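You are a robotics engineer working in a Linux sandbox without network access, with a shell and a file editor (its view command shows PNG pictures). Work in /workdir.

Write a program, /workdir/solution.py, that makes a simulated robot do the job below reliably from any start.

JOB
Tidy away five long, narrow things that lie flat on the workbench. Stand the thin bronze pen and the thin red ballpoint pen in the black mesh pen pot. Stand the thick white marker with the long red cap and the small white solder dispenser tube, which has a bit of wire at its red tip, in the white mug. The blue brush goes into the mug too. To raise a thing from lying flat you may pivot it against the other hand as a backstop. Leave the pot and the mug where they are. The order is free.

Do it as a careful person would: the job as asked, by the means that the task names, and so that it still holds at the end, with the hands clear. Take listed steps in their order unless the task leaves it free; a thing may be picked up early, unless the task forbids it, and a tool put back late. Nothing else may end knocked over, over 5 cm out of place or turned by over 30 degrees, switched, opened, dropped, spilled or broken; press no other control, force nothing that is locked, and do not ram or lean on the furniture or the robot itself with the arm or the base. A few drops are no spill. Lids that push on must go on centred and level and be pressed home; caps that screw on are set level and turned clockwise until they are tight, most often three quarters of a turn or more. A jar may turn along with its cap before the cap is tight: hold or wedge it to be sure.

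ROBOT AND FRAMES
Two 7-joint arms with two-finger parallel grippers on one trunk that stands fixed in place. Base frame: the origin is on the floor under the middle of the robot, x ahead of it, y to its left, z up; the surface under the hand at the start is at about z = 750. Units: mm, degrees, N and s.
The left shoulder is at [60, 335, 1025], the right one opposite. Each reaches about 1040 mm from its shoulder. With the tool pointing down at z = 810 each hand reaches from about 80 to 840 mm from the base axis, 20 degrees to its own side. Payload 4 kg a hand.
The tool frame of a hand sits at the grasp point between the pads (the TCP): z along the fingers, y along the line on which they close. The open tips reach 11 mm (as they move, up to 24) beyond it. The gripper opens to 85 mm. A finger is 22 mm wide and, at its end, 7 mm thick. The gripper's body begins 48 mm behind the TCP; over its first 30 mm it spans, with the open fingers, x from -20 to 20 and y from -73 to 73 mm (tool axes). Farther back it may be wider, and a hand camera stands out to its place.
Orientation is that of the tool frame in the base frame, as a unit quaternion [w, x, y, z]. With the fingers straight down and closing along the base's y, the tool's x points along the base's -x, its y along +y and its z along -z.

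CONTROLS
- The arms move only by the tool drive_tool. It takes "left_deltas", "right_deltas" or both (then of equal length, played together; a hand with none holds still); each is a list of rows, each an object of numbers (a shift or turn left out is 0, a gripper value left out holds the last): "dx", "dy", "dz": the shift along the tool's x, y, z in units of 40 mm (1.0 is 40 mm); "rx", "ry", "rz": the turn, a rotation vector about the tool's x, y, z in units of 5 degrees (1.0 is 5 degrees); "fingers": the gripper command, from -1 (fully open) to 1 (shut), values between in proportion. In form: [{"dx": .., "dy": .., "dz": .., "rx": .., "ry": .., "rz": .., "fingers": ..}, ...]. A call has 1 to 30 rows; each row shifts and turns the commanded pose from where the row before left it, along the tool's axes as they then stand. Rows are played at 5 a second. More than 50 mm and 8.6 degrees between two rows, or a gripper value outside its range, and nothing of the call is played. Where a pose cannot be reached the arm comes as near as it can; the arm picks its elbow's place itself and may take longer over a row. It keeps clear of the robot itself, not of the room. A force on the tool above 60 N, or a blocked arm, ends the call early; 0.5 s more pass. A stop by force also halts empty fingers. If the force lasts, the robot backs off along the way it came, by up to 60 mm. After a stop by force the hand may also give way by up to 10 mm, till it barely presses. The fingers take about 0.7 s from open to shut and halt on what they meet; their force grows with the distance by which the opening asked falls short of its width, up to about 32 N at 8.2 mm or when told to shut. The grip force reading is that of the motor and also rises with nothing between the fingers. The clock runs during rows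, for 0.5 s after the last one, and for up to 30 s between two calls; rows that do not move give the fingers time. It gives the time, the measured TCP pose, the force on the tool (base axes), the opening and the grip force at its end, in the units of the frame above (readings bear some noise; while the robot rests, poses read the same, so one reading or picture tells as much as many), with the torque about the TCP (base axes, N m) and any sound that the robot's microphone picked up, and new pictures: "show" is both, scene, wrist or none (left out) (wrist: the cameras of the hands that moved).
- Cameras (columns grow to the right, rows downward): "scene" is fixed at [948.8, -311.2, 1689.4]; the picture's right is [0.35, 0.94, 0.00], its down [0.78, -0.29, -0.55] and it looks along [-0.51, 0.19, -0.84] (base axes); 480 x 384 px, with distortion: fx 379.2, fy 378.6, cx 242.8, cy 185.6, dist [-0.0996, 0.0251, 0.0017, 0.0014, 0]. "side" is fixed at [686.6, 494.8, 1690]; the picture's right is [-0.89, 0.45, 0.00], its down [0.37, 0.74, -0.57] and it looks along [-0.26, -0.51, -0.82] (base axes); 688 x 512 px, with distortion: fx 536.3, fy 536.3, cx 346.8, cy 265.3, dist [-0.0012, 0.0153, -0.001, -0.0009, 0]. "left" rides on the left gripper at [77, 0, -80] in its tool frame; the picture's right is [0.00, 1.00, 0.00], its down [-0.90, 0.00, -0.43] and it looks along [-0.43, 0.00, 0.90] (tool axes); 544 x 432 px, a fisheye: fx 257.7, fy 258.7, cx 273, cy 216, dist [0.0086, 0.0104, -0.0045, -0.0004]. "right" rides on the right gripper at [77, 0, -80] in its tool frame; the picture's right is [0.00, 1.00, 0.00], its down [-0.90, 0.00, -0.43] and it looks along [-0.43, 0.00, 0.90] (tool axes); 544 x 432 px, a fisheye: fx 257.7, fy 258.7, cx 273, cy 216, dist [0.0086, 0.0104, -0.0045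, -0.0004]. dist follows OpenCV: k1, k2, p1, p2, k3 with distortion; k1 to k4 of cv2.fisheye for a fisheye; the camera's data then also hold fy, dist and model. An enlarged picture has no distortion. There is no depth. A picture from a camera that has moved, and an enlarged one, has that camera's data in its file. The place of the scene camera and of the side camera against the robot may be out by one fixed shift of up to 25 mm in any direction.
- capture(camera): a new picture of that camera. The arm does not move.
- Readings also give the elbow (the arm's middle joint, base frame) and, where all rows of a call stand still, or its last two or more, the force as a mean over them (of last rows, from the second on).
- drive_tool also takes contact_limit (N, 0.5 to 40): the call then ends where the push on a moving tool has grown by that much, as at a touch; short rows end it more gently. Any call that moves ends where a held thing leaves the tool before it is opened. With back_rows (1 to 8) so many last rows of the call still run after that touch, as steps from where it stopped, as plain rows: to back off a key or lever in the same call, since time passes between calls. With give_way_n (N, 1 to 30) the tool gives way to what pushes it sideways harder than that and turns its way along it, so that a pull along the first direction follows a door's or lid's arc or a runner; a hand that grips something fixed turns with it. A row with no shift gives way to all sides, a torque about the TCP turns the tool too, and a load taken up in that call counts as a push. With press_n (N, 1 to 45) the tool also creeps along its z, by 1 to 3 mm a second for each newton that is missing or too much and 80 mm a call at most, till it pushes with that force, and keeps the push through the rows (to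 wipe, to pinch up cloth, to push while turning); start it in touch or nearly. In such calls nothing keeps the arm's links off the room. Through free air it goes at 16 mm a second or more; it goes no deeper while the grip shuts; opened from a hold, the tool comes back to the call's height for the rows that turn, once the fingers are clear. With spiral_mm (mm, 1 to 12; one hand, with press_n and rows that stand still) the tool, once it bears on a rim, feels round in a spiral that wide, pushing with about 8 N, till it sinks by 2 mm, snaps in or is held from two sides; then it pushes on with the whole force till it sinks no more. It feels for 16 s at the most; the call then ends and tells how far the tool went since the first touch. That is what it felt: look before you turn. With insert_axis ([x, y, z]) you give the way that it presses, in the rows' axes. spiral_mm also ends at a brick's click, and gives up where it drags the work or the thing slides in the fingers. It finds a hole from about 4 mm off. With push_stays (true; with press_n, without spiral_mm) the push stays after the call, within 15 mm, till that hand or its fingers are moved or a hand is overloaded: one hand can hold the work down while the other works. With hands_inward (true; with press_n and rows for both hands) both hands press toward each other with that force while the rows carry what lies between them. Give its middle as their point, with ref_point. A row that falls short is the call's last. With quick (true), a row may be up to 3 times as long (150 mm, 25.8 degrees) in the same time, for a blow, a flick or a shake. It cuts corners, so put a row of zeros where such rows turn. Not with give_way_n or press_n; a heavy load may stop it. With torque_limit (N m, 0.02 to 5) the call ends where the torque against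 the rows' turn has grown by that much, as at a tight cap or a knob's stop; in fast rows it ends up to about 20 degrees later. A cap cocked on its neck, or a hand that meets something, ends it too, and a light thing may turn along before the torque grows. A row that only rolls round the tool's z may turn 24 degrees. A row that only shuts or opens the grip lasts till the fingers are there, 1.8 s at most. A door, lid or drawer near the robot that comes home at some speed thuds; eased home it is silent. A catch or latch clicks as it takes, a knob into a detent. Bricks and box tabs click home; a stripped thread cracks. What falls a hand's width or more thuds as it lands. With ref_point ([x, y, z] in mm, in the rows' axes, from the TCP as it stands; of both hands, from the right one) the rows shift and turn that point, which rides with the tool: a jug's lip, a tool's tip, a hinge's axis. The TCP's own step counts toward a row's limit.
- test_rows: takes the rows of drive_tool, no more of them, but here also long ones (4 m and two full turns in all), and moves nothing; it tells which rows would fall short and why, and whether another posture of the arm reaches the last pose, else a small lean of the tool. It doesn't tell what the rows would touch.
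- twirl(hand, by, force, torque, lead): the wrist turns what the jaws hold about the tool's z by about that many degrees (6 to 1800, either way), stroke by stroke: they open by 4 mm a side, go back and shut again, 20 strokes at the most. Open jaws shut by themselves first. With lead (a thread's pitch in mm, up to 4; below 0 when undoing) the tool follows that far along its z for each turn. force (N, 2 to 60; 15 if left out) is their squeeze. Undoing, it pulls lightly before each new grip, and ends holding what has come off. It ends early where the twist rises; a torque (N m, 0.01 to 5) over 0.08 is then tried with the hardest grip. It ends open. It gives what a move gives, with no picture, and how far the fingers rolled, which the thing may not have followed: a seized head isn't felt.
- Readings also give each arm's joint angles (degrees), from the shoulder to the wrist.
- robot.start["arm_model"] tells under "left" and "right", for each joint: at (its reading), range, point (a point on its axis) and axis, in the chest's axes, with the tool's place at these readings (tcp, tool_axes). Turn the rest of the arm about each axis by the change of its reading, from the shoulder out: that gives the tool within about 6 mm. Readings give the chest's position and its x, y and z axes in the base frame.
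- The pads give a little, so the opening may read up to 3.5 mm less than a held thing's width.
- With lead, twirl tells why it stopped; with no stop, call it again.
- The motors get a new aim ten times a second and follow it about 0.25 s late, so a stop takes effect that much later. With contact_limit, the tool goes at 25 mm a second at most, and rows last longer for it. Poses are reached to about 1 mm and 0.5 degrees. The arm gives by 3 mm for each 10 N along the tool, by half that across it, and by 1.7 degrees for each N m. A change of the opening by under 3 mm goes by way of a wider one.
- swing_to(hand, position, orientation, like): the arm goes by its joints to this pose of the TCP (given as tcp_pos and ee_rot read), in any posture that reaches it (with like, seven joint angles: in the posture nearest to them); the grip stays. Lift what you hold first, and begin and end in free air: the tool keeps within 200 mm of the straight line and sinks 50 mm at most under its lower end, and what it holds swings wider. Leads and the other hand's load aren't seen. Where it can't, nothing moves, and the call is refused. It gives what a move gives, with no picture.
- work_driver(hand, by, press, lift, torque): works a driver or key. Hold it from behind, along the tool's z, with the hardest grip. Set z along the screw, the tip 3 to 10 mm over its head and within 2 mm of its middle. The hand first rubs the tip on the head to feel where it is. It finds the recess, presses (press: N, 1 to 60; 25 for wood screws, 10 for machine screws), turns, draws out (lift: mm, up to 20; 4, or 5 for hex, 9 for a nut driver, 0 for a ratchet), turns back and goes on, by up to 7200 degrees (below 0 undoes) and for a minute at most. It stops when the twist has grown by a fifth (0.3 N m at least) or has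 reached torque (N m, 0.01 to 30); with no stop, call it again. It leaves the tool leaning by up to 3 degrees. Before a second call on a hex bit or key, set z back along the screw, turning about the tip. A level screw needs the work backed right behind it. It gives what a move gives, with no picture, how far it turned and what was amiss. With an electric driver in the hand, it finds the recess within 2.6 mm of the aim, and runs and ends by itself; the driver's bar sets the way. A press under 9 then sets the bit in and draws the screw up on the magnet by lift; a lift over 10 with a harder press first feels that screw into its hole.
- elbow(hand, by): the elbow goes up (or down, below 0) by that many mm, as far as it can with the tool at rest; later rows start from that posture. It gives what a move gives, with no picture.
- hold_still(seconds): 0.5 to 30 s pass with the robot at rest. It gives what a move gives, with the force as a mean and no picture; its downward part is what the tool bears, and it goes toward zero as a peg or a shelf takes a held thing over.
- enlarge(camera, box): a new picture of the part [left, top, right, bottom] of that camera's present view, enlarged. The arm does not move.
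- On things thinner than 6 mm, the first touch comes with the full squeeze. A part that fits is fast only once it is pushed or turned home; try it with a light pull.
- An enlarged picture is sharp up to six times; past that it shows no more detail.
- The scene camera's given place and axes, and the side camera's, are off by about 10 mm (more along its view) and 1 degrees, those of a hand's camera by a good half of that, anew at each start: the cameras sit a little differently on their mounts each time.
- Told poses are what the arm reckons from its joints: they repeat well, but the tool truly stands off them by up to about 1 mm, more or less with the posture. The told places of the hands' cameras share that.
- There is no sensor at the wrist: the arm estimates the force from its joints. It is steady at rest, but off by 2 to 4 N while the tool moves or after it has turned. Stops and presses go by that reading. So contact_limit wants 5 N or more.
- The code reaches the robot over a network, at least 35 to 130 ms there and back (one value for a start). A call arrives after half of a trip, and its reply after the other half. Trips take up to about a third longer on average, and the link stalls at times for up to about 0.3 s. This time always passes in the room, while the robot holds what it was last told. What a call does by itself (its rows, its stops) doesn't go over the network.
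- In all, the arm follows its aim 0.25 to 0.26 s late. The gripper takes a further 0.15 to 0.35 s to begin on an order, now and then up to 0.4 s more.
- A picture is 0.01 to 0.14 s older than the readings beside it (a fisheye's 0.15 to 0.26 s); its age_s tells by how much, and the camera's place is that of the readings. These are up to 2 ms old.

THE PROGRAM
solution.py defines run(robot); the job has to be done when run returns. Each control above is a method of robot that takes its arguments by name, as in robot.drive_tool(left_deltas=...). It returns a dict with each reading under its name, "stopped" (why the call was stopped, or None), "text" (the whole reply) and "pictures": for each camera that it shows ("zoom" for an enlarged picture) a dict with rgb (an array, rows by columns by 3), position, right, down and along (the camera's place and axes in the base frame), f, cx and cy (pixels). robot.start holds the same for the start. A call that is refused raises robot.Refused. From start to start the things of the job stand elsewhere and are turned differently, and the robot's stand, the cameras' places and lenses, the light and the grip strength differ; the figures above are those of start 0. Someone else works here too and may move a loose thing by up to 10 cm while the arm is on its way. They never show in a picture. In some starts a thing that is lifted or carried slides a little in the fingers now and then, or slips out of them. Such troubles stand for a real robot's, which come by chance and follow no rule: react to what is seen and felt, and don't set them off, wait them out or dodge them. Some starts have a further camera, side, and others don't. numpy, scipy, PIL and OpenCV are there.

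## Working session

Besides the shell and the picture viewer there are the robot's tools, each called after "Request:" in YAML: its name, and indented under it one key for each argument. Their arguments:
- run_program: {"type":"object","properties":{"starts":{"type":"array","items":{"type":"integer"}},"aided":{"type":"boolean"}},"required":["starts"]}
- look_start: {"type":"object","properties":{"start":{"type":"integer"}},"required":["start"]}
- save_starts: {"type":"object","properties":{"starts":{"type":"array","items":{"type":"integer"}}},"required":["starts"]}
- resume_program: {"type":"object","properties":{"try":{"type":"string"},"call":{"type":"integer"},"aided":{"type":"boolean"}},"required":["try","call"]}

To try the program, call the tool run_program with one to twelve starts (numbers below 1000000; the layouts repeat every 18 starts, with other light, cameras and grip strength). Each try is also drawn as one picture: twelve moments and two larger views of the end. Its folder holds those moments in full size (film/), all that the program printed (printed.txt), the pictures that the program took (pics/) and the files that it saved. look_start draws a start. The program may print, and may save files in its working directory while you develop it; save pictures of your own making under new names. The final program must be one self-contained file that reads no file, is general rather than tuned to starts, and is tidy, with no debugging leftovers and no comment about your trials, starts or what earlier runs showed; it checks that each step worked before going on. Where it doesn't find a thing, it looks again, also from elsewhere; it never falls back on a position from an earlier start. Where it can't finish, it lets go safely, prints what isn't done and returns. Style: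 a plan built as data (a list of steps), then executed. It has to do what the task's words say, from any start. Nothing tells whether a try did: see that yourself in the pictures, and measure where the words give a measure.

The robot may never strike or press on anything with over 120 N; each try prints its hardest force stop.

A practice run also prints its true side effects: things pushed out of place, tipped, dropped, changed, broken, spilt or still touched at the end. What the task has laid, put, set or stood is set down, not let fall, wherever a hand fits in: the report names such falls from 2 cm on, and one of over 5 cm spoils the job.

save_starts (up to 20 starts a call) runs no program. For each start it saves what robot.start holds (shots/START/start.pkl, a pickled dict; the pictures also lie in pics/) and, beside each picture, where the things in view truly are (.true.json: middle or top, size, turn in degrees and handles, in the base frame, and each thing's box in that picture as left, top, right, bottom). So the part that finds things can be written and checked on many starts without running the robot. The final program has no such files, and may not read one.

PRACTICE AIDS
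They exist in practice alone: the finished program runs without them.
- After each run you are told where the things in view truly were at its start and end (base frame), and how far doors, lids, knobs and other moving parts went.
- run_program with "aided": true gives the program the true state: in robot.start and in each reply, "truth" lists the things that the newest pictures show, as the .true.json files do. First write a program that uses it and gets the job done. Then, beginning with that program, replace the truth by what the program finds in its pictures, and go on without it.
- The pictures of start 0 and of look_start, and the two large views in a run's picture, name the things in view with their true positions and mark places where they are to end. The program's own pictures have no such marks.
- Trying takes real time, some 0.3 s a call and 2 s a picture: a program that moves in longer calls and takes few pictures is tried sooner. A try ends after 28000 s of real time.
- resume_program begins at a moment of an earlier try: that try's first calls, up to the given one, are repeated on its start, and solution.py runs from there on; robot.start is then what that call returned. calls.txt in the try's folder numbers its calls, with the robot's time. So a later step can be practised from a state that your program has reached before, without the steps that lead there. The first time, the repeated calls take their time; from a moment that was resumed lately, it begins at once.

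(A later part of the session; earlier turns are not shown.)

```bash
cd /workdir && sed -n 520,1020p solution.py
```

```text
            spots = cv2.goodFeaturesToTrack(images[i], 250, 0.02, 12, mask=np.uint8(usable[i] & usable[j]), blockSize=9)
            if spots is None:
                continue
            others, found, error = cv2.calcOpticalFlowPyrLK(images[i], images[j], spots, None, maxLevel=levels)
            good = (found[:, 0] > 0) & (error[:, 0] < 22)
            a, b = [np.c_[corner + step * cells[good, 0], np.full(good.sum(), BENCH)] for cells in (spots, others)]
            pairs.append((i, j, moved[i].project(a), moved[j].project(b)))
        for scale in (2 * slack, 0.7 * slack):
            mount = least_squares(misfit, mount, loss="cauchy", f_scale=scale, x_scale=[8, 8, 8, 1, 1, 1], max_nfev=25, ftol=1e-5).x
    return mount


def outline_match(views, points, tangents, widths, colours, cup=None):
    """For points along a rod: from 0 to 1, how far the views show its colour there, set off on both sides.
    `cup` is the middle of a rim and its radius, for a rod that can only be seen through that rim."""
    total, weight, widths = 0.02, 0.2, widths[:, None]
    for view in views:
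        sight = view.position - points
        distance = np.linalg.norm(sight, axis=-1, keepdims=True)
        side = np.cross(tangents, sight / distance)
        slant = np.linalg.norm(side, axis=-1, keepdims=True) + 1e-6
        side = side / slant
        front = points + 0.4 * widths * np.cross(side, tangents)
        within, beyond = (0.18 if cup else 0.3) * widths * side, (widths / 2 + 1.4 + 1.5 * distance / view.focal[0]) * side
        inner = view.sample(view.tones, np.stack([front + within, front - within]))
        outer = view.sample(view.tones, np.stack([points + beyond, points - beyond]))
        ridge = np.maximum(0, ((inner - outer) * [1, 1.6, 1.6]).prod(axis=0).sum(axis=-1))
        coloured = np.zeros(ridge.shape)
        for colour in set(colours):
            coloured[..., colours == colour] = np.sqrt(passes_for(colour, inner[..., colours == colour, :]).prod(axis=0))
        seen = view.sample(view.visible, front) * np.minimum(1, 4 * slant[..., 0]) * np.minimum(1, 330 / distance[..., 0]) ** 3
        if cup:
            crossing = points + sight * np.maximum(0, cup[0][2] - points[..., 2:]) / sight[..., 2:]
            seen = seen * ((points[..., 2] > cup[0][2]) | (np.linalg.norm(crossing - cup[0], axis=-1) < cup[1]))
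        total, weight = total + seen * coloured * ridge / (ridge + 0.05), weight + seen
    return total / weight


def likeness(views, guesses, cup=None):
    """From 0 to 1, how well each guess at a thing matches the views. Many guesses are taken in halves, to spare memory."""
    if guesses.centre.size > 2000:
        halves = zip(np.array_split(guesses.centre, 2), np.array_split(guesses.axis, 2))
        return np.concatenate([likeness(views, Thing(guesses.kind, *half), cup) for half in halves])
    places, widths, colours, part = guesses.kind.marks
    axes = guesses.axis[..., None, :]
    match = outline_match(views, guesses.centre[..., None, :] + places[:, None] * axes, axes, widths, colours, cup)
    parts = np.stack([match[..., part == number].mean(axis=-1) for number in range(-2, part.max() + 1)])
    return (0.7 * match[..., part >= 0].mean(axis=-1) + 0.3 * parts[2:].min(axis=0)) * (1 - 0.6 * parts[:2]).prod(axis=0)


def climb(score, start, steps, rounds=6):
    """The best score near `start`, and its parameters. `score` takes the parameters as columns."""
    best, steps = np.array(start, float), np.array(steps, float)
    moves = np.array(list(product((0, -1, 1, -2, 2) if len(best) < 4 else (0, -1, 1), repeat=len(best))))
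    for _ in range(rounds):
        guesses = best + moves * steps
        scores = score(*guesses.T)
        best, steps = guesses[scores.argmax()], steps * 0.62
    return float(scores.max()), best


def distinct_best(guesses, scores, apart, count):
    """The best rows of guesses, no two of them alike to within `apart` in every column."""
    guesses, chosen = guesses[np.argsort(-scores)], []
    while len(guesses) and len(chosen) < count:
        chosen.append(guesses[0])
        guesses = guesses[(np.abs(guesses - guesses[0]) > apart).any(axis=1)]
    return chosen


def refit(views, thing):
    """The likeness and the place of a thing on the bench that is close to where it is thought to be."""
    score, best = climb(lambda *move: likeness(views, thing.moved(*move)), (0, 0, 0), (2.5, 2.5, 2.5))
    return score, thing.moved(*best)


def within_reach(points):
    return (points[..., 0] > 200) & (np.hypot(points[..., 0], np.abs(points[..., 1]) - 200) < 860) & (np.abs(points[..., 1]) < 650)


def find_lying(views, kind, others):
    """The likeness and the place of the best matches for a lying thing anywhere in the views, but for where `others` are."""
    first, last, _, key = [part for part in kind.parts if part[3] in ("red", "blue", "bronze")][-1]
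    (places, _, colours, part), found = kind.marks, []

    def is_apart(thing):
        return all((np.linalg.norm(thing.spine[:, None] - other.spine, axis=2).min(axis=1) < 7).mean() < 0.4 for other in others)

    for view in views:
        grid = bench_grid(view.position[:2] - 420, (840, 840), 3.0) + (kind.height + 2) * UP
        shade, tones = view.shade(key, grid), view.sample(view.tones, grid)
        narrow = shade * np.linalg.norm(tones - cv2.blur(tones, (9, 9)), axis=2).clip(0, 0.3) * within_reach(grid)
        narrow *= shade - cv2.blur(shade, (13, 13)) > 0.1
        for other in others:
            ends = (other.spine[[0, -1], :2] - grid[0, 0, :2]) / 3
            cv2.line(narrow, *map(tuple, np.int32(ends.round())), 0, round(other.kind.width / 3) + 1)
        seeds = grid.reshape(-1, 3)[np.argsort(-narrow, axis=None)[:min(1500, 1 + (narrow > 0.04).sum())]]
        azimuths = np.tile(np.arange(0, 360, 5.0), len(seeds))
        centres, scores = np.repeat(seeds, 72, axis=0) - (first + last) / 2 * heading(azimuths), 1
        for place, colour in zip(places[part >= 0][::2], colours[::2]):
            scores = scores * (0.25 + view.shade(colour, centres + place * heading(azimuths)))
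            keep = np.argsort(-scores)[:max(3000, int(0.7 * len(scores)))]
            centres, azimuths, scores = centres[keep], azimuths[keep], scores[keep]
        guesses = np.c_[centres[:, :2], azimuths]
        for guess in distinct_best(guesses, likeness([view], lying(kind, *guesses.T)), (25, 25, 20), 5):
            thing = refit([view], lying(kind, *guess))[1]
            found += [(*thing.centre[:2], azimuth_of(thing.axis))] * is_apart(thing)
    guesses = np.reshape(found, (-1, 3))
    guesses = distinct_best(guesses, likeness(views, lying(kind, *guesses.T)), (8, 8, 20), 8) if found else []
    fits = [refit(views, lying(kind, *guess)) for guess in guesses]
    return sorted((fit for fit in fits if is_apart(fit[1])), key=itemgetter(0), reverse=True)


def find_upright(views, kind, cups):
    """The likeness and the place of the best matches for a thing that stands on its end on the bench, outside the cups."""
    feet = bench_grid((200, -650), (860, 1300), 3.0)
    feet = feet[np.all([within_reach(feet)] + [np.linalg.norm(level(feet - centre), axis=-1) > 45 for centre in cups], axis=0)]
    for top in kind.ends:
        first, last, _, colour = kind.parts[-1 if top > 0 else 0]
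        centres = feet + kind.length / 2 * UP
        votes = sum(view.shade(colour, centres + top * (first + last) / 2 * UP) for view in views)
        centres = centres[np.argsort(-votes)[:5000]]
        best = likeness(views, Thing(kind, centres, np.broadcast_to(top * UP, centres.shape))).argmax()
        yield refit(views, Thing(kind, centres[best], top * UP))


def cup_likeness(views, name, x, y):
    """From 0 to 1, how well the views show the cup's rim, and under it the mug's wall or the mesh pot's solid base."""
    cup, around = CUPS[name], heading(np.arange(0, 360, 12.0))
    foot = np.stack(np.broadcast_arrays(x, y, BENCH), axis=-1)[..., None, :]
    rim = foot + (cup.rim - 1) * UP + (cup.inner + cup.outer + 1) / 2 * around
    match = outline_match(views, rim, np.cross(UP, around), np.full(30, 4.0), np.full(30, cup.colour)).mean(axis=-1)
    total, weight = 0, 0.05
    for view in views:
        if cup.mesh:
            points, beyond = [foot + (cup.outer + step) * around + cup.floor * UP for step in (-6, 4)]
            step = np.linalg.norm(view.sample(view.tones, points) - view.sample(view.tones, beyond), axis=-1)
            shown = view.shade(cup.colour, points) * ramp(step, 0.15, 0.5)
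        else:
            points = foot + cup.inner * around + 65 * UP
            shown = view.shade(cup.colour, points)
        total, weight = total + shown.mean(axis=-1), weight + view.sample(view.visible, points).mean(axis=-1)
    return np.sqrt(match * ramp(total / weight, 0.15, 0.9)) if cup.mesh else match * ramp(total / weight, 0.1, 0.6)


def fit_cup(views, name, centre):
    score, best = climb(lambda x, y: cup_likeness(views, name, x, y), centre[:2], (2, 2), rounds=5)
    return score, np.r_[best, 0]


def find_cup(views, name):
    """The likeness and the place of the best match for a cup anywhere in the views."""
    cup, found = CUPS[name], []
    ring = np.abs(np.hypot(*np.mgrid[-25:26, -25:26]) * 2 - (cup.inner + cup.outer) / 2)
    kernel = np.where(ring < 2, 1 / (ring < 2).sum(), 0) - np.where(abs(ring - 6) < 1.5, 1 / (abs(ring - 6) < 1.5).sum(), 0)
    for view in views:
        grid = bench_grid(view.position[:2] - 330, (660, 660), 2.0) + (cup.rim - 2) * UP
        ringed = cv2.filter2D(view.shade(cup.colour, grid), -1, kernel) * within_reach(grid)
        seeds = grid.reshape(-1, 3)[np.argsort(-ringed, axis=None)[:800], :2]
        found += distinct_best(seeds, cup_likeness([view], name, *seeds.T), (10, 10), 3)
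    found = sorted(found, key=lambda centre: -cup_likeness(views, name, *centre))[:3]
    return max((fit_cup(views, name, centre) for centre in found), key=itemgetter(0))


def find_handle(views, name, centre):
    """The azimuth of a cup's handle."""
    cup, azimuths = CUPS[name], np.arange(0, 360, 5.0)
    outward = heading(azimuths)[:, None]
    bend = np.radians(np.linspace(-20, 100, 7))[:, None]
    points = centre + (cup.outer + 10 + 23 * np.cos(bend)) * outward + (BENCH + 55 + 25 * np.sin(bend)) * UP
    tangents = np.cos(bend) * UP - np.sin(bend) * outward
    return azimuths[outline_match(views, points, tangents, np.full(7, 10.0), np.full(7, cup.colour)).mean(axis=1).argmax()]


def fit_standing(views, name, cup, centre, top):
    """The likeness and the place of a thing that stands in a cup, its head up if `top` is 1."""
    kind, shape = KINDS[name], CUPS[cup]
    room = shape.inner + 1 - kind.radii[[0, 14] if top > 0 else [-1, 6]]
    floor, rim = centre + (BENCH + shape.floor + 1) * UP, centre + (BENCH + shape.rim) * UP
    first, last, width, colour = kind.parts[-1 if top > 0 else 0]

    def standing(*guess):
        foot, passage = np.stack([*guess[:2], 0 * guess[0]], axis=-1), np.stack([*guess[2:], 0 * guess[0]], axis=-1)
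        rising = unit(rim + passage - floor - foot)
        return Thing(kind, floor + foot + rising * kind.length / 2, top * rising)

    def score(*guess):
        fits = (np.hypot(*guess[:2]) < room[0] + 1) & (np.hypot(*guess[2:]) < room[1] + 1)
        things = standing(*guess)
        crown = things.at(last - 4 if top > 0 else first + 4) + 0.2 * width * heading(np.arange(0, 360, 60.0))[:, None]
        shown = sum(view.shade(colour, crown).mean(axis=0) for view in views)
        seen = sum(view.sample(view.visible, crown).mean(axis=0) for view in views)
        return np.sqrt(likeness(views, things, (rim, shape.inner))) * (shown / (seen + 0.7)) ** 2 * fits

    feet, passages = [[(x, y) for x, y in product(np.arange(-32, 33, step), repeat=2) if np.hypot(x, y) < radius]
                      for step, radius in zip((6.4, 4.0), room + 1)]
    guesses = np.array([foot + passage for foot, passage in product(feet, passages)])
    value, best = max((climb(score, guess, (4, 4, 2.5, 2.5)) for guess in distinct_best(guesses, score(*guesses.T), 9, 3)),
                      key=itemgetter(0))
    return value, standing(*best)


def edges_along(view, held):
    """The pattern of ends, bands and print along a held thing, which is given in the tool frame."""
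    kind = held.kind
    places = np.arange(-kind.length / 2 - 6, kind.length / 2 + 7)
    radii = np.interp(places, kind.places, kind.radii)[:, None]
    face = np.cross([0, 1, 0], held.axis)
    face = face * np.sign(face @ CAMERA)[..., None]
    points = held.centre[..., None, :] + places[:, None] * held.axis[..., None, :] + 0.7 * radii * face[..., None, :]
    tones = np.mean([view.sample(view.tones, view.from_tool(points + radii * [0, side, 0])) for side in (-0.45, -0.15, 0.15, 0.45)], axis=0)
    steps = (((tones[..., 2:, :] - tones[..., :-2, :]) * [1, 1.6, 1.6]) ** 2).sum(axis=-1)
    edges = steps / (steps + 0.04)
    return unit(edges - edges.mean(axis=-1, keepdims=True))


def fit_held(view, pattern, held, grip):
    """How well a held thing shows the pattern that it had when it was gripped, and where it now sits in the hand."""
    along, turn = np.array(list(product(np.arange(-24.0, 25), np.arange(-36, 36.1, 0.75)))).T
    scores = edges_along(view, held.slipped(grip, along, turn)) @ pattern
    best = (scores - 0.06 * np.log1p((along ** 2 + turn ** 2) / 9)).argmax()
    return scores[best], held.slipped(grip, along[best], turn[best])


# ---------------------------------------------------------------- what is known of the bench

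class World:
    """The cups and the five things by their shapes; all else as the space that no view has shown to be empty."""
    CORNER, SIZE, CELL = np.array([150.0, -750.0]), (950, 1500), 3.0

    def __init__(self):
        self.cups = {}      # name -> its axis, [x, y, 0]
        self.handles = {}   # cup -> the azimuth of its handle
        self.things = {}    # name -> Thing, where it was last seen
        self.inside = {}    # name -> the cup it stands in
        self.sights = []    # views, each with the distance of its pixels from what is not bare
        self.first_views = []   # of the bench as it was at the start
        self.edge = 0.0     # x of the bench's near edge
        self.bulk = self.wood = None    # maps: the distance into clutter, and into bare wood

    def place_cup(self, cup, centre):
        """Move a cup, and with it what stands in it; return by how much."""
        shift, self.cups[cup] = centre - self.cups.get(cup, centre), centre
        for name in self.inside:
            if self.inside[name] == cup:
                self.things[name] = replace(self.things[name], centre=self.things[name].centre + shift)
        return shift

    def cups_near(self, points):
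        """The cups that would be in the way of these points if they stood a hand's width from their places."""
        low = points[points[:, 2] < BENCH + 160]
        return [cup for cup, centre in self.cups.items() if np.linalg.norm(level(low - centre), axis=1).min() < CUPS[cup].outer + 110]

    def rings(self, without=None):
        """The cups and the things as upright rings: x, y, inner and outer radius, top."""
        rows = [(-1e4, 0, 0, 0, BENCH)]
        for name, centre in self.cups.items():
            cup = CUPS[name]
            rows.append((*centre[:2], cup.inner, cup.outer, BENCH + cup.rim))
            for reach in np.arange(cup.outer + 12, cup.handle, 8):
                rows.append((*(centre + reach * heading(self.handles[name]))[:2], -1e3, 12, BENCH + cup.rim - 6))
        for name, thing in self.things.items():
            if name != without:
                rows += [(x, y, -1e3, radius, z + radius) for (x, y, z), radius in zip(thing.spine, thing.kind.radii)]
        return np.array(rows)

    def chart(self, views):
        """Note what these views show to be empty: all between a camera and the bare bench, or the floor before it."""
        grid = bench_grid(self.CORNER, self.SIZE, self.CELL)
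        balls = np.array([(x, y, z, outer) for x, y, _, outer, top in self.rings()
                          for z in np.arange(top - outer / 2, BENCH, -outer - 5)]).reshape(-1, 4)
        centres, radii = balls[:, :3], balls[:, 3]
        masks = [view.bare(view.showing(centres, radii + 22)) for view in views]
        wooden = np.any([(view.sample(wood * view.visible, grid) > 0.5) & (np.linalg.norm(grid - view.position, axis=2) < 600)
                         for view, (wood, _) in zip(views, masks)], axis=0).astype(np.uint8)
        self.edge = grid[0, np.argmax(wooden[abs(grid[:, 0, 1] - 200) < 200].mean(axis=0) > 0.4), 0]
        self.sights, self.first_views = [], self.first_views or views
        for view, (wood, mat) in zip(views, masks):
            floor = view.on_bench(np.dstack(np.indices(wood.shape)[::-1]) + 0.01)
            empty = wood | mat | view.showing(centres, 1.1 * radii + 6) | ((floor[..., 0] < self.edge + 10) & (floor[..., 1] > -440))
            self.sights.append((view, cv2.distanceTransform(empty | (view.visible == 0), cv2.DIST_L2, 3) * view.visible))
        for thing in self.things.values():
            cv2.line(wooden, *map(tuple, np.int32((thing.spine[[0, -1], :2] - self.CORNER) / self.CELL)), 1, 10)
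        clear = np.uint8(self.clearance(grid) > 1)
        self.bulk, self.wood = [self.CELL * cv2.distanceTransform(mask, cv2.DIST_L2, 3) for mask in (1 - clear, wooden & clear)]

    def read(self, chart, points):
        cells = np.int32((points[..., :2] - self.CORNER) / self.CELL + 0.5).clip(0, np.array(chart.shape[::-1]) - 1)
        return chart[cells[..., 1], cells[..., 0]]

    def is_evident(self, score, thing):
        """Whether a match for a thing on the bench counts. None does where a cup is. For a lying thing it takes more
        if that should be in a cup, and less where the first views showed nothing like it."""
        if any(np.linalg.norm(level(thing.spine - centre), axis=1).min() < CUPS[cup].inner - 4 for cup, centre in self.cups.items()):
            return False
        if thing.is_upright:
            return score > 0.32
        new = self.first_views and likeness(self.first_views, thing) < score / 3
        return score > thing.kind.evident[0] * (1.15 if thing.name in self.inside else 0.7 if new else 1)

    def clearance(self, points):
        """How much empty space has been seen around each point."""
        return np.max([view.sample(apart, points) * np.linalg.norm(points - view.position, axis=-1) / view.focal[0]
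                       for view, apart in self.sights], axis=0)

    def clutter_risk(self, points):
        """From 0 to 1, the risk that one of the points meets something else. Wide things are taken to be tall."""
        points = points[points[:, 0] > self.edge]
        heights = np.maximum(0, points[:, 2] - BENCH) / (38 + 3 * self.read(self.bulk, points))
        points, weights = points[heights < 3], 1 / (1 + heights[heights < 3] ** 3)
        return float((weights * ramp(self.clearance(points), 7, 1)).max()) if len(points) else 0.0

    def spill_risk(self, points, cup):
        """From 0 to 1, the harm if a thing fell at each point: off the bench, into a cup other than `cup`, or on clutter."""
        risks = [ramp(points[..., 0] - self.edge, 70, 10), 0.4 * (self.read(self.bulk, points) > 0)]
        risks += [ramp(np.linalg.norm(level(points - centre), axis=-1), 95, 55) for name, centre in self.cups.items() if name != cup]
        return np.max(risks, axis=0)

    def free_places(self, thing):
        """Ways to lay the thing on bare wood, the handiest first."""
        x, y, azimuth = np.array(list(product(self.edge + np.arange(85, 440, 25), range(-450, 480, 25), (90, -90, 135, -135, 45, -45)))).T
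        spots = lying(thing.kind, x, y, azimuth)
        lines = spots.centre[:, None] + np.linspace(-80, 80, 9)[:, None] * spots.axis[:, None]
        rooms = np.minimum(self.read(self.wood, lines).min(axis=1), 60)
        costs = np.linalg.norm(spots.centre - thing.centre, axis=1) - 4 * rooms + 50 * (abs(azimuth) != 90)
        rings = self.rings(without=thing.name)
        good = [i for i in np.flatnonzero(rooms > 28) if gap(lines[i], rings) > 35]
        return [lying(thing.kind, *spot) for spot in distinct_best(np.c_[x, y, azimuth][good], -costs[good], (45, 45, 20), 80)]


# ---------------------------------------------------------------- planning

@dataclass(frozen=True)
class Hold:
    """A thing in a hand. `thing` is in the tool frame and held at `place`; `top` is 1 if its head is to go on top."""
    hand: str
    thing: Thing
    place: float
    top: int

    @property
    def foot(self):
        return self.thing.at(-self.top * self.thing.kind.length / 2)

    @property
    def upright_tilt(self):
        down = -self.top * self.thing.axis
        return np.degrees(np.arctan2(down[2], down[0])) - 90

    def seen_from(self, pose):
        return Thing(self.thing.kind, pose.to_base(self.thing.centre), pose.axes @ self.thing.axis)


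@dataclass(frozen=True)
class Pick:
    hold: Hold
    pose: Pose
    cost: float
    posture: np.ndarray = None  # the joints at the hover pose

    @property
    def hover(self):
        return self.pose.shifted(HOVER)


def lying_grip(thing, place, top, tilt, offset=0.0):
    """The pose with the pads' lower corner just over the bench, beside a place on a lying thing, or by `offset` to one side."""
    corner = level(thing.at(place)) + (BENCH + 0.8) * UP
    return Pose(corner, azimuth_of(-top * thing.axis), tilt).placed(np.array([-11.0, offset, TIP]), corner)


def upright_grip(thing, place, azimuth):
    """The same grip after a quarter turn, for a thing that stands on its end."""
    corner = thing.at(place) - (thing.kind.height + 2) * heading(azimuth)
    return Pose(corner, azimuth, -38).placed(np.array([-11.0, 0, TIP]), corner)


def held_in(pose, thing):
    """The thing in the tool frame, once the fingers have centred it."""
    return Thing(thing.kind, pose.to_tool(thing.centre) * [1, 0, 1], unit(thing.axis @ pose.axes * [1, 0, 1]))


def withdrawal(pose):
    """The way of the opened fingers off a thing that they have stood in a cup."""
    back = pose.shifted(-35 * pose.axes[:, 2] + 25 * UP)
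    return [back, back.shifted(90 * UP)]


def in_and_out(pose):
    return [pose.shifted(APPROACH), pose, *withdrawal(pose)]


def turned_to(start, pose):
    """The pose, with its azimuth counted on from that of `start` either way round; the shorter turn first."""
    spin = wrap(pose.azimuth - start.azimuth)
    return [replace(pose, azimuth=start.azimuth + turn) for turn in (spin, spin - np.copysign(360, spin)) if abs(turn) < 250]


class Planner:
    """Chooses grips and paths that the arms can follow and that keep clear of what is known."""

    def __init__(self, arms, world):
        self.arms, self.world = arms, world
        self.failed = []    # the poses of picks that came to nothing

    def ways_up(self, hand, pose, q, margin=4.0):
        """Clear ways for an empty hand from a pose to the cruising height: the pose up there, and its joints."""
        arm, rings = self.arms[hand], self.world.rings()
        inward = unit(level(arm.shoulder - pose.p))
        if pose.p[2] > CRUISE - 25:
            yield pose, q
        for pull, share, rise in product((0, 70), (1, 0.5, 0), (0, 60)):
            high = Pose(pose.at_height(max(pose.p[2], CRUISE + rise)).p + pull * inward, pose.azimuth, share * pose.tilt)
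            path = path_through([pose, high])
            reached = arm.follow(q, path, margin)
            if reached is not None and (share == 1 and not pull or all(gap(step.to_base(hand_points(40)), rings) > 5 for step in path)):
                yield high, reached

    def swing_is_clear(self, hand, first, last):
        """Whether the hand stays high and ahead of the trunk on the way between two postures."""
        for u in np.linspace(0, 1, 14)[1:-1]:
            p, axes, joints, _ = self.arms[hand].forward(first + (last - first) * u)
            points = p + hand_points(85)[::5] @ axes.T
            if points[:, 2].min() < BENCH + 175 or points[:, 0].min() < 110 or joints[3, 2] < BENCH + 300:
                return False
        return True

    def transfer(self, hand, start, q, pose, postures):
        """For an empty hand: the pose to rise to, the postures to swing through and the pose to come down from.
        To and from the far sides it goes by way of a posture that is drawn in, short of the tall gear."""
        rises = list(islice(self.ways_up(hand, start, q), 4)) or list(self.ways_up(hand, start, q, margin=-20))
        far_side = bool(max(abs(start.p[1]), abs(pose.p[1])) > 550)
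        for drawn_in, goal in product((far_side, not far_side), postures):
            for (high, last), (up, first) in product(self.ways_up(hand, pose, goal), rises):
                stops = [np.array([0, 5, 0, 85, 0, 90, (first[6] + last[6]) / 2])] * drawn_in + [last]
                if all(self.swing_is_clear(hand, a, b) for a, b in zip([first] + stops, stops)):
                    return up, stops, high
        raise Trouble(f"there is no clear way for the {hand} hand")

    def grip_cost(self, thing, pose):
        """How tight the room is for the open hand at a thing."""
        points = pose.to_base(hand_points(thing.kind.open_width))
        clear = gap(points, self.world.rings(without=thing.name))
        return np.inf if clear < 2 else 2 * max(0, 14 - clear) + 8 * max(0, 5 - clear) + 100 * self.world.clutter_risk(points)

    def picks(self, thing, choices):
        """Grips that are clear and in reach, the best first, from (place, top, pose, cost) choices."""
        found = []
        for place, top, pose, cost in choices:
            cost += self.grip_cost(thing, pose) + 10 * sum(np.linalg.norm(failed.p - pose.p) < 6 for failed in self.failed)
            for hand, side in SIDE.items():
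                across = max(0, -side * thing.centre[1])
                if np.isfinite(cost) and across < 260:
                    found.append(Pick(Hold(hand, held_in(pose, thing), place, top), pose, cost + across / 15))
        return sorted(found, key=lambda pick: pick.cost)

    def postured(self, pick):
        """The pick in each posture from which the arm gets down to the thing, and up to the cruising height."""
        hand, arm = pick.hold.hand, self.arms[pick.hold.hand]
        return [replace(pick, posture=q) for q in arm.postures(pick.hover)[:4]
                if arm.follow(q, path_through([pick.hover, pick.pose])) is not None and next(self.ways_up(hand, pick.hover, q), None)]

    def can_carry(self, hold, q, poses, after, margin=4.0):
        """Whether the arm can carry its thing clear of the cups and the other things, and then go on through `after`."""
        path, kind, rings = path_through(poses), hold.thing.kind, self.world.rings(without=hold.thing.name)

        def spare(pose):
            spine, points = hold.seen_from(pose).spine, pose.to_base(hand_points(kind.release_width))
            return min(gap(points, rings), gap(spine, rings) - kind.width / 2, spine[:, 2].min() - BENCH - 22)

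        least = min(4, spare(poses[0]) - 0.5)
        return (self.arms[hold.hand].follow(q, path + path_through([poses[-1], *after]), margin) is not None
                and all(spare(pose) > least for pose in path))

    def meets_clutter(self, hold, poses):
        points = np.vstack([hold.thing.spine, hand_points(hold.thing.kind.open_width)[::6]])
        return self.world.clutter_risk(np.vstack([pose.to_base(points) for pose in path_through(poses)])) > 0.2

    def safest(self, hold, q, poses, after, cup=None):
        """Of a way to carry a thing and the detours to its end, the one over the ground where a fall does least harm."""
        def harm(way):
            spines = np.array([hold.seen_from(pose).spine for pose in path_through(way)])
            return (0.02 + self.world.spill_risk(spines, cup).mean(axis=1)).sum() + 0.3 * (way is not poses)

        start, end, ways = poses[0], poses[-1], [poses]
        across, high = heading(azimuth_of(end.p - start.p) + 90), max(pose.p[2] for pose in poses)
        for share, side in product((0.45, 0.75), range(-180, 181, 45)):
            stop = between(start, end, share).at_height(high).shifted(side * across)
            if stop.p[0] < max(start.p[0], end.p[0], self.world.edge + 330):
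                ways += [[start, stop, end], [start, start.at_height(high), stop, end]]
        return next(way for way in sorted(ways, key=harm)
                    if way is poses or (not self.meets_clutter(hold, way) and self.can_carry(hold, q, way, after)))

    def set_downs(self, hold, cup, blocked=(), keep=None):
        """For each side of the cup the best pose that stands the held thing in a free lane; the best first.
        `blocked` are points where its foot has met something, `keep` an azimuth to prefer."""
        kind, centre = hold.thing.kind, self.world.cups[cup]
        rings, points = self.world.rings(without=hold.thing.name), hand_points(hold.thing.kind.release_width)
        hindrances = np.vstack([rings] + [(x, y, -1e3, 3, z) for x, y, z in blocked])
        floor = centre + (BENCH + CUPS[cup].floor + 1) * UP
        spots = floor + np.array([r * heading(a) for r in (0, 6, 12, 17, 22) for a in range(0, 360, 20 if r > 6 else 60 if r else 360)])
```

```bash
cd /workdir && sed -n 1020,1520p solution.py
```

```text
        spots = floor + np.array([r * heading(a) for r in (0, 6, 12, 17, 22) for a in range(0, 360, 20 if r > 6 else 60 if r else 360)])
        outward, found = azimuth_of(centre - self.arms[hold.hand].shoulder), []
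        for azimuth in range(-180, 180, 15):
            best = (np.inf, None)
            for lean, height in kind.stances:
                pose = Pose(floor, azimuth, hold.upright_tilt + lean).placed(hold.foot, height * UP)
                spines = spots[:, None] + hold.seen_from(pose).spine
                lanes = (gaps(spines.reshape(-1, 3), hindrances).reshape(len(spots), -1) - kind.radii).min(axis=1)
                for i in np.argsort(-lanes)[:12]:
                    cost = 3 * max(0, 9 - lanes[i]) + 1.5 * height + lean / 4
                    if cost >= best[0]:
                        break
                    clear = gap(pose.to_base(points) + spots[i], rings)
                    cost += 2 * max(0, 10 - clear)
                    if clear > 2 and cost < best[0]:
                        best = (cost, pose.shifted(spots[i]))
            if best[1]:
                awkward = abs(abs(wrap(azimuth - outward)) - 100) / 15 if keep is None else abs(wrap(azimuth - keep)) ** 0.5
                found.append((best[0] + awkward, best[1]))
        return [pose for _, pose in sorted(found, key=itemgetter(0))]

    def carry(self, hold, start, q, downs, margin):
        """A way from `start` to over the first of the set-down poses that has one, and that pose; or None.
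        At the way's end the hand's camera has the cup in view."""
        shoulder = self.arms[hold.hand].shoulder
        for end in (end for down in downs for end in turned_to(start, down)):
            over = replace(end.shifted(APPROACH), tilt=max(end.tilt, -38))
            risen = start.at_height(max(over.p[2], start.p[2]))
            midway = between(risen, over, 0.5)
            away = level(midway.p - shoulder)
            handy = midway.shifted(unit(away) * np.clip(np.linalg.norm(away), 470, 540) - away)
            near = np.linalg.norm(over.p - start.p) < 60
            for stops in [[]] * int(near) + [[handy], [midway], [risen, handy], [risen, midway]]:
                if self.can_carry(hold, q, [start, *stops, over], in_and_out(end), margin):
                    return [start, *stops, over], end
        return None

    def standing(self, thing, cup, limit=np.inf, tries=10):
        """The best pick that costs less than `limit` and from which the thing can be stood in the cup; or None."""
        choices = []
        for rank, (place, top) in enumerate(zip(thing.kind.grips, thing.kind.tops)):
            if not thing.is_upright:
                choices += [(place, top, lying_grip(thing, place, top, tilt), 3 * rank + cost)
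                            for tilt, cost in ((52, 0), (44, 3), (36, 22))]
            elif top * thing.axis[2] > 0:
                choices += [(place, top, upright_grip(thing, place, azimuth), 3 * rank) for azimuth in range(-180, 180, 30)]
        picks = self.picks(thing, choices)
        for ways in islice(filter(None, (self.postured(pick) for pick in picks if pick.cost < limit)), tries):
            downs = self.set_downs(ways[0].hold, cup)
            for pick in ways:
                if self.carry(pick.hold, pick.hover, pick.posture, downs, margin=9):
                    return pick
        return None

    def laying(self, pick, spot):
        """A way from a pick to over the pose that lays its thing at `spot`, and that pose; or None."""
        hold = pick.hold
        lay = lying_grip(spot, hold.place, hold.top, pick.pose.tilt)
        for end, height in product(turned_to(pick.pose, lay) if self.grip_cost(spot, lay) < 25 else [], (45, 105, 170)):
            poses, after = [pick.pose.shifted(height * UP), end.shifted(height * UP)], [end, end.shifted(HOVER)]
            q = self.arms[hold.hand].follow(pick.posture, path_through([pick.hover, poses[0]]))
            if q is not None and self.can_carry(hold, q, poses, after) and not self.meets_clutter(hold, poses):
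                return self.safest(hold, q, poses, after), end
        return None

    def relaying(self, thing, cup, limit=np.inf):
        """A pick, a way and a pose that lay the thing where it is easy to stand up; or None."""
        first, last = thing.kind.body
        places = [(place, abs(place - (first + last) / 2) / 4 + 40 * (place < thing.kind.clip + 15))
                  for place in np.linspace(first + 2, last - 2, 9)]
        choices = [(place + 8 * top, top, lying_grip(thing, place + 8 * top, top, tilt, offset), cost + tilt / 4 + 2 * abs(offset))
                   for (place, cost), top, tilt, offset in product(places, (1, -1), (0, 14, 28, 44), (0, -7, 7))]
        picks = self.picks(thing, choices)
        picks = list(islice((way for pick in picks if pick.cost < limit for way in self.postured(pick)), 8))
        for ease, spot in product((12, 35), self.world.free_places(thing) if picks else []):
            for pick in (pick for pick in picks if pick.cost < picks[0].cost + 12):
                way = SIDE[pick.hold.hand] * spot.centre[1] > -260 and self.laying(pick, spot)
                if way:
                    if self.standing(spot, cup, limit=ease, tries=2):
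                        return pick, *way
                    break
        return None


# ---------------------------------------------------------------- moving the hands

class Hands:
    """Drives the arms, and keeps the last readings and the commanded poses."""

    def __init__(self, robot):
        self.robot, self.state = robot, robot.start
        self.arms = {hand: Arm(robot.start, hand) for hand in SIDE}
        self.aim = {hand: self.measured(hand) for hand in SIDE}

    def call(self, control, **arguments):
        try:
            return getattr(self.robot, control)(**arguments)
        except self.robot.Refused as refusal:
            raise Trouble(f"{control} was refused: {refusal}") from None

    def measured(self, hand):
        turn = Rotation.from_quat(np.roll(self.state[f"{hand}_ee_rot"], -1))
        return np.array(self.state[f"{hand}_tcp_pos"]), turn.as_matrix()

    def pose(self, hand, near=0.0):
        """The commanded pose, with its azimuth within half a turn of `near`."""
        p, axes = self.aim[hand]
        azimuth = near + wrap(azimuth_of(axes[:, 1]) + 90 - near)
        return Pose(p, azimuth, np.degrees(np.arctan2(axes[:, 2] @ heading(azimuth), -axes[2, 2])))

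    def joints(self, hand):
        return np.array(self.state[f"{hand}_joint angles"])

    def opening(self, hand):
        return self.state[f"{hand}_opening"]

    def drive(self, hand, poses, step=36.0, turn=7.5, **options):
        """Go through the poses on straight legs; return why the arm stopped short, if it did."""
        path = path_through([self.pose(hand, near=poses[0].azimuth), *poses], step, turn)
        for first in range(0, len(path), 30):
            (p, axes), rows = self.aim[hand], []
            for pose in path[first:first + 30]:
                shift = (pose.p - p) @ axes / 40
                spin = Rotation.from_matrix(axes.T @ pose.axes).as_rotvec(degrees=True) / 5
                rows.append(dict(zip(("dx", "dy", "dz", "rx", "ry", "rz"), map(float, [*shift, *spin]))))
                p, axes = pose.p, pose.axes
            self.state = self.call("drive_tool", **{f"{hand}_deltas": rows}, **options)
            reached = self.measured(hand)
            short = np.linalg.norm(reached[0] - p) > 6 or np.abs(reached[1] - axes).max() > 0.06
            stopped = self.state["stopped"] or ("the arm fell short" if short else None)
            self.aim[hand] = reached if stopped else (p, axes)
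            if stopped:
                return stopped
        return None

    def go(self, hand, *poses, **options):
        stopped = self.drive(hand, poses, **options)
        if stopped:
            raise Trouble(f"the {hand} hand did not get there: {stopped}")

    def feel_down(self, hand, pose, near):
        """Go slowly to a pose below; return whether the hand came that near to it. The force is only an
        estimate, so an early touch has to be felt twice at the same place."""
        before = np.inf
        while True:
            self.drive(hand, [pose], step=5, contact_limit=6)
            left = np.linalg.norm(self.pose(hand).p - pose.p)
            if left < near or left > before - 6:
                return left < near
            before = left

    def fingers(self, hand, opening):
        self.state = self.call("drive_tool", **{f"{hand}_deltas": [{"fingers": float(np.clip(1 - opening / 42.5, -1, 1))}]})

    def swing(self, hand, q):
        """Go to a posture by the joints, on a straight line in joint space."""
        arm, first = self.arms[hand], self.joints(hand)
        count = int(np.ceil(np.abs(q - first).max() / 70 + 1e-6))
        for u in np.arange(1, count + 1) / count:
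            stop = first + (q - first) * u
            p, axes, joints, _ = arm.forward(stop)
            self.state = self.call("swing_to", hand=hand, position=p.tolist(), like=stop.tolist(),
                                   orientation=np.roll(Rotation.from_matrix(axes).as_quat(), 1).tolist())
            self.aim[hand] = (p, axes)
            if self.state["stopped"] or np.linalg.norm(arm.forward(self.joints(hand))[2][3] - joints[3]) > 120:
                self.aim[hand] = self.measured(hand)
                raise Trouble(f"the {hand} arm did not swing as planned: {self.state['stopped'] or 'its elbow is elsewhere'}")

    def picture(self, hand, box=None):
        """A picture of a hand's camera or of a part of its view, placed by the arm's own readings."""
        if box is None:
            self.state = self.call("hold_still", seconds=0.5)
            picture = self.call("capture", camera=hand)["pictures"][hand]
        else:
            picture = self.call("enlarge", camera=hand, box=box)["pictures"]["zoom"]
        p, axes = self.measured(hand)
        return {**picture, "position": p + axes @ CAMERA, "tcp": p, "tool": axes, "opening": self.opening(hand)}


# ---------------------------------------------------------------- the job

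class Job:
    """The steps of the plan, and what they need."""

    def __init__(self, robot):
        self.hands, self.world = Hands(robot), World()
        self.planner = Planner(self.hands.arms, self.world)
        self.mounts = {}    # hand -> the correction of its camera's place
        self.hand = "right"  # the one at work; the other is parked
        self.hold = None    # what it holds
        self.trail = []     # the poses that it has come through since it gripped that
        self.unseen = set()  # things that were let go in a cup but not seen there
        self.in_doubt = True  # whether the bench has to be looked over before going on

    # ---- getting about

    def travel(self, hand, pose, posture=None):
        """Take an empty hand to a pose by way of the cruising height."""
        hands = self.hands
        postures = hands.arms[hand].postures(pose, near=hands.joints(hand)) if posture is None else [posture]
        up, stops, high = self.planner.transfer(hand, hands.pose(hand), hands.joints(hand), pose, postures)
        if np.linalg.norm(up.p - hands.pose(hand).p) > 1:
            hands.go(hand, up)
        for stop in stops:
            hands.swing(hand, stop)
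        if high is not pose:
            hands.go(hand, pose)

    def park(self, hand):
        pose = Pose(np.array([280.0, 600 * SIDE[hand], 1100]), -30 * SIDE[hand], 0)
        if np.linalg.norm(self.hands.pose(hand).p - pose.p) > 20:
            self.travel(hand, pose)

    def work_with(self, hand):
        self.park("left" if hand == "right" else "right")
        self.hand = hand

    # ---- looking

    def look(self, box=None):
        return View(self.hands.picture(self.hand, box), self.mounts.get(self.hand, np.zeros(6)))

    def tour(self, viewpoints):
        """Views over the bench from both hands. A hand's first views also calibrate its camera."""
        views = []
        for hand in sorted(SIDE, key=lambda hand: hand != self.hand):
            self.work_with(hand)
            taken = []
            for x, y, azimuth, tilt in viewpoints[hand]:
                try:
                    self.travel(hand, Pose(np.array([x, y, CRUISE + 20]), azimuth, tilt))
                except Trouble as trouble:
                    print(f"Looking from where the hand is: {trouble}")
                if self.hands.opening(hand) < 80:
                    self.hands.fingers(hand, 85)
                taken.append(self.look())
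            if hand not in self.mounts:
                self.mounts[hand] = calibrate(taken)
            views += [View(view.picture, self.mounts[hand]) for view in taken]
        return views

    def spot(self, views, name):
        """Note where the views show a cup, or a thing on the bench; return whether they do."""
        world = self.world
        if name in CUPS:
            score, centre = find_cup(views, name)
            if score < CUPS[name].evident:
                return False
            world.place_cup(name, centre)
            world.handles[name] = find_handle(views, name, centre)
        else:
            others = [thing for other, thing in world.things.items() if other != name]
            usual = [*find_lying(views, KINDS[name], others), *find_upright(views, KINDS[name], world.cups.values())]
            rolled = (fit for kind in ROLLED if kind.name == name for fit in find_lying(views, kind, others))
            fits = chain(sorted(usual, key=itemgetter(0), reverse=True), rolled)
            thing = next((thing for score, thing in fits if world.is_evident(score, thing)), None)
            if thing is None:
                return False
            world.things[name] = thing
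            world.inside.pop(name, None)
            self.unseen.discard(name)
        return True

    def survey(self):
        """Find the cups and all that isn't known to be in them, looking again from elsewhere for what is missing."""
        world, views = self.world, []
        missing = list(CUPS) + [name for name in KINDS if name not in world.inside or name in self.unseen]
        world.things = {name: world.things[name] for name in world.inside}
        for viewpoints in TOURS:
            views += self.tour(viewpoints)
            missing = [name for name in missing if not self.spot(views, name)]
            if not missing:
                break
        world.chart(views)
        self.in_doubt = False

    def look_down_on(self, point):
        """A view from over a point of the bench; None if the hand can't get there."""
        hand, arm = self.hand, self.hands.arms[self.hand]
        for azimuth, tilt in product((self.hands.pose(hand).azimuth, azimuth_of(point - arm.shoulder)), (3, 18, 32)):
            eye = point + (BENCH + 320) * UP - 3 * (tilt - 3) * heading(azimuth)
            pose = Pose(eye, azimuth, tilt).placed(CAMERA, eye)
            if arm.postures(pose):
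                self.travel(hand, pose)
                return self.look()
        return None

    def inspect(self, cup, views=(), lost=None):
        """Look into a cup from three sides, and note how its things stand; a `lost` thing may have fallen in."""
        world, centre, views = self.world, self.world.cups[cup], list(views)
        for side in (0, 120, 240):
            whole = self.look_down_on(centre + 45 * heading(side))
            if whole:
                corner = np.clip(whole.project(centre + (BENCH + 75) * UP) - 85, 0, np.array(whole.rgb.shape[1::-1]) - 170)
                views += [whole, self.look(box=[int(value) for value in (*corner, *(corner + 170))])]
        score, centre = fit_cup(views, cup, centre)
        if score > CUPS[cup].evident:
            world.place_cup(cup, centre)
        for name in [name for name in KINDS if world.inside.get(name) == cup] + ([lost] if lost else []):
            tops = set(KINDS[name].tops) if name == lost else (np.sign(world.things[name].axis[2]),)
            score, thing = max((fit_standing(views, name, cup, world.cups[cup], top) for top in tops), key=itemgetter(0))
            if score > CUPS[cup].filled + 0.11 * (name == lost):
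                world.things[name], world.inside[name] = thing, cup
                views = [view.without(thing) for view in views]
                self.unseen.discard(name)
            elif name != lost:
                self.unseen.add(name)

    def confirm_cup(self, cup, view):
        """Set a cup's place right by a view from over it, in which it has to be there; return by how much."""
        score, centre = fit_cup([view], cup, self.world.cups[cup])
        if score < CUPS[cup].evident:
            raise Trouble(f"the {cup} is not where it was")
        return self.world.place_cup(cup, centre)

    def confirm(self, pick, views):
        """The pick, set right by close views of its thing; it has to be there in the last of them."""
        known = self.world.things[pick.hold.thing.name]
        seen = refit(views, refit(views, known)[1])[1]
        if likeness(views[-1:], seen) < known.kind.evident[1] or np.linalg.norm(seen.spine - known.spine, axis=1).max() > 16:
            raise Trouble(f"the {known.name} is not where it was")
        self.world.things[known.name] = seen
        turned = replace(pick.pose, azimuth=pick.pose.azimuth + np.degrees(np.arcsin(np.cross(known.axis, seen.axis)[2])))
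        return replace(pick, pose=turned.placed(pick.pose.to_tool(known.centre), seen.centre))

    # ---- handling

    def check_grip(self):
        thing = self.hold.thing
        if not 4 < self.hands.opening(self.hand) < thing.kind.width + 7:
            raise Trouble(f"the {thing.name} is not in the fingers")

    def come_over(self, pick):
        """Bring the hand over a pick, and return its view from there. A nearby cup that this view doesn't show
        in its place is checked from above, lest the hand come down on it."""
        self.travel(self.hand, pick.hover, pick.posture)
        view, points = self.look(), pick.pose.to_base(hand_points(pick.hold.thing.kind.open_width))
        doubtful = [cup for cup in self.world.cups_near(points) if fit_cup([view], cup, self.world.cups[cup])[0] < CUPS[cup].evident]
        if not doubtful:
            return view
        for cup in doubtful:
            view = self.look_down_on(self.world.cups[cup])
            if view:
                self.confirm_cup(cup, view)
        self.travel(self.hand, pick.hover, pick.posture)
        return self.look()

    def take(self, pick):
        """Grip a thing on the bench."""
        hands, hand, name = self.hands, pick.hold.hand, pick.hold.thing.name
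        self.work_with(hand)
        hands.fingers(hand, pick.hold.thing.kind.open_width)
        above = self.come_over(pick)
        pick = self.confirm(pick, [above])
        hands.go(hand, pick.hover, pick.pose.shifted(28 * UP), step=12, contact_limit=10)
        pick = self.confirm(pick, [above, self.look()])
        hands.go(hand, pick.pose.shifted(24 * UP))
        if not hands.feel_down(hand, pick.pose, 4.5):
            raise Trouble(f"the fingers met something beside the {name}")
        hands.fingers(hand, 0)
        self.trail = [hands.pose(hand, near=pick.pose.azimuth)]
        self.hold = replace(pick.hold, thing=held_in(self.trail[0], self.world.things[name]))
        self.check_grip()

    def bring(self, route):
        for pose in route:
            for leg in path_through([self.trail[-1], pose], 700, 130):
                self.hands.go(self.hand, leg)
                self.trail.append(leg)
                self.check_grip()

    def lay_down(self, pose):
        """Lower the held thing onto the bench, and let go."""
        laid = self.hold.seen_from(pose)
        self.hands.feel_down(self.hand, pose, 4.5)
        self.hands.fingers(self.hand, laid.kind.open_width)
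        self.world.things[laid.name], self.hold = lying(laid.kind, *laid.centre[:2], azimuth_of(laid.axis)), None
        self.hands.go(self.hand, pose.shifted(HOVER))

    def lower_into(self, cup):
        """Turn the thing that has just been gripped upright and lower it to the cup's floor, in a free lane."""
        hands, planner, hand = self.hands, self.planner, self.hand
        gripped, blocked, end = self.hold.thing, [], None
        pattern = edges_along(self.look(), gripped)
        self.bring([self.trail[0].shifted(HOVER)])
        for _ in range(7):
            downs = planner.set_downs(self.hold, cup, blocked, keep=end and end.azimuth)
            start, q = self.trail[-1], hands.joints(hand)
            way = planner.carry(self.hold, start, q, downs, margin=4) or planner.carry(self.hold, start, q, downs, margin=1)
            if not way:
                break
            poses, end = way
            self.bring(planner.safest(self.hold, q, poses, in_and_out(end), cup)[1:])
            view, planned = self.look(), self.hold
            score, held = fit_held(view, pattern, gripped, planned.place)
            if score < 0.4:
                raise Trouble(f"the {gripped.name} has slipped too far")
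            self.hold = replace(planned, thing=held)
            shift = self.confirm_cup(cup, view)
            if np.linalg.norm(self.hold.foot - planned.foot) > 4 or np.linalg.norm(shift) > 6:
                continue
            end = end.shifted(shift)
            self.bring([end.shifted(APPROACH)])
            down = hands.feel_down(hand, end, BENCH + CUPS[cup].floor + 15 - end.to_base(self.hold.foot)[2])
            self.check_grip()
            if down:
                return
            blocked.append(hands.pose(hand).to_base(self.hold.foot))
            hands.go(hand, self.trail[-1], step=15)
        raise Trouble(f"there is no way into the {cup} for the {gripped.name}")

    def let_go_in(self, cup):
        hands, hand, name = self.hands, self.hand, self.hold.thing.name
        pose = hands.pose(hand)
        hands.fingers(hand, self.hold.thing.kind.release_width)
        self.world.things[name], self.world.inside[name], self.hold = self.hold.seen_from(pose), cup, None
        self.unseen.add(name)
        hands.go(hand, *withdrawal(pose), step=15)

    def free_hand(self):
        """After trouble: take what is still held back the way it came, open the fingers and rise off the bench."""
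        hands, hand = self.hands, self.hand
        if self.hold and hands.opening(hand) > 1.5:
            for pose in self.trail[:0:-1]:
                hands.drive(hand, [pose])
            self.lay_down(self.trail[0])
        if self.hold:
            hands.fingers(hand, self.hold.thing.kind.release_width)
            self.hold = None
        if hands.pose(hand).p[2] < BENCH + 120:
            hands.drive(hand, [hands.pose(hand).at_height(BENCH + 130)], step=15)

    def recover(self):
        if self.in_doubt:
            self.free_hand()
            self.survey()

    # ---- the steps

    def stand(self, name, cup):
        """Stand a thing in a cup, first laying it elsewhere if it is hard to get at."""
        world, planner = self.world, self.planner
        for _ in range(9):
            self.recover()
            if name not in world.things and cup in world.cups:
                self.inspect(cup, lost=name)
            if name in world.inside:
                return
            if name not in world.things or cup not in world.cups:
                raise Trouble(f"the {name if cup in world.cups else cup} was not found")
            pick = planner.standing(world.things[name], cup)
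            handy = world.things[name].is_upright or (pick and pick.cost < 30)
            aside = None if handy else planner.relaying(world.things[name], cup, pick.cost - 10 if pick else np.inf)
            if not pick and not aside:
                raise Trouble(f"there is no way to get at the {name}")
            try:
                if aside:
                    pick, route, end = aside
                    self.take(pick)
                    self.bring(route)
                    self.lay_down(end)
                else:
                    self.take(pick)
                    self.lower_into(cup)
                    self.let_go_in(cup)
                    self.inspect(cup, [self.look()])
                    self.in_doubt = name in self.unseen
            except Trouble as trouble:
                print(f"Trying again: {trouble}")
                planner.failed.append(pick.pose)
                self.in_doubt = True

    def check(self):
        """Look into both cups once more; whatever isn't seen there is looked for on the bench."""
        self.recover()
        for cup in self.world.cups:
            self.inspect(cup)
        if self.unseen or len(self.world.inside) < len(KINDS):
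            self.survey()

    def report(self):
        for name in KINDS:
            if name not in self.world.inside:
                print(f"Not done: the {name} is not put away.")
            elif name in self.unseen:
                print(f"Not sure: the {name} was let go in the {self.world.inside[name]}, but could not be seen there.")
            else:
                print(f"Done: the {name} stands in the {self.world.inside[name]}.")


def run(robot):
    job = Job(robot)
    for step, *arguments in PLAN:
        try:
            getattr(job, step)(*arguments)
        except Trouble as trouble:
            print(f"The step {(step, *arguments)} broke off: {trouble}")
    job.report()
```

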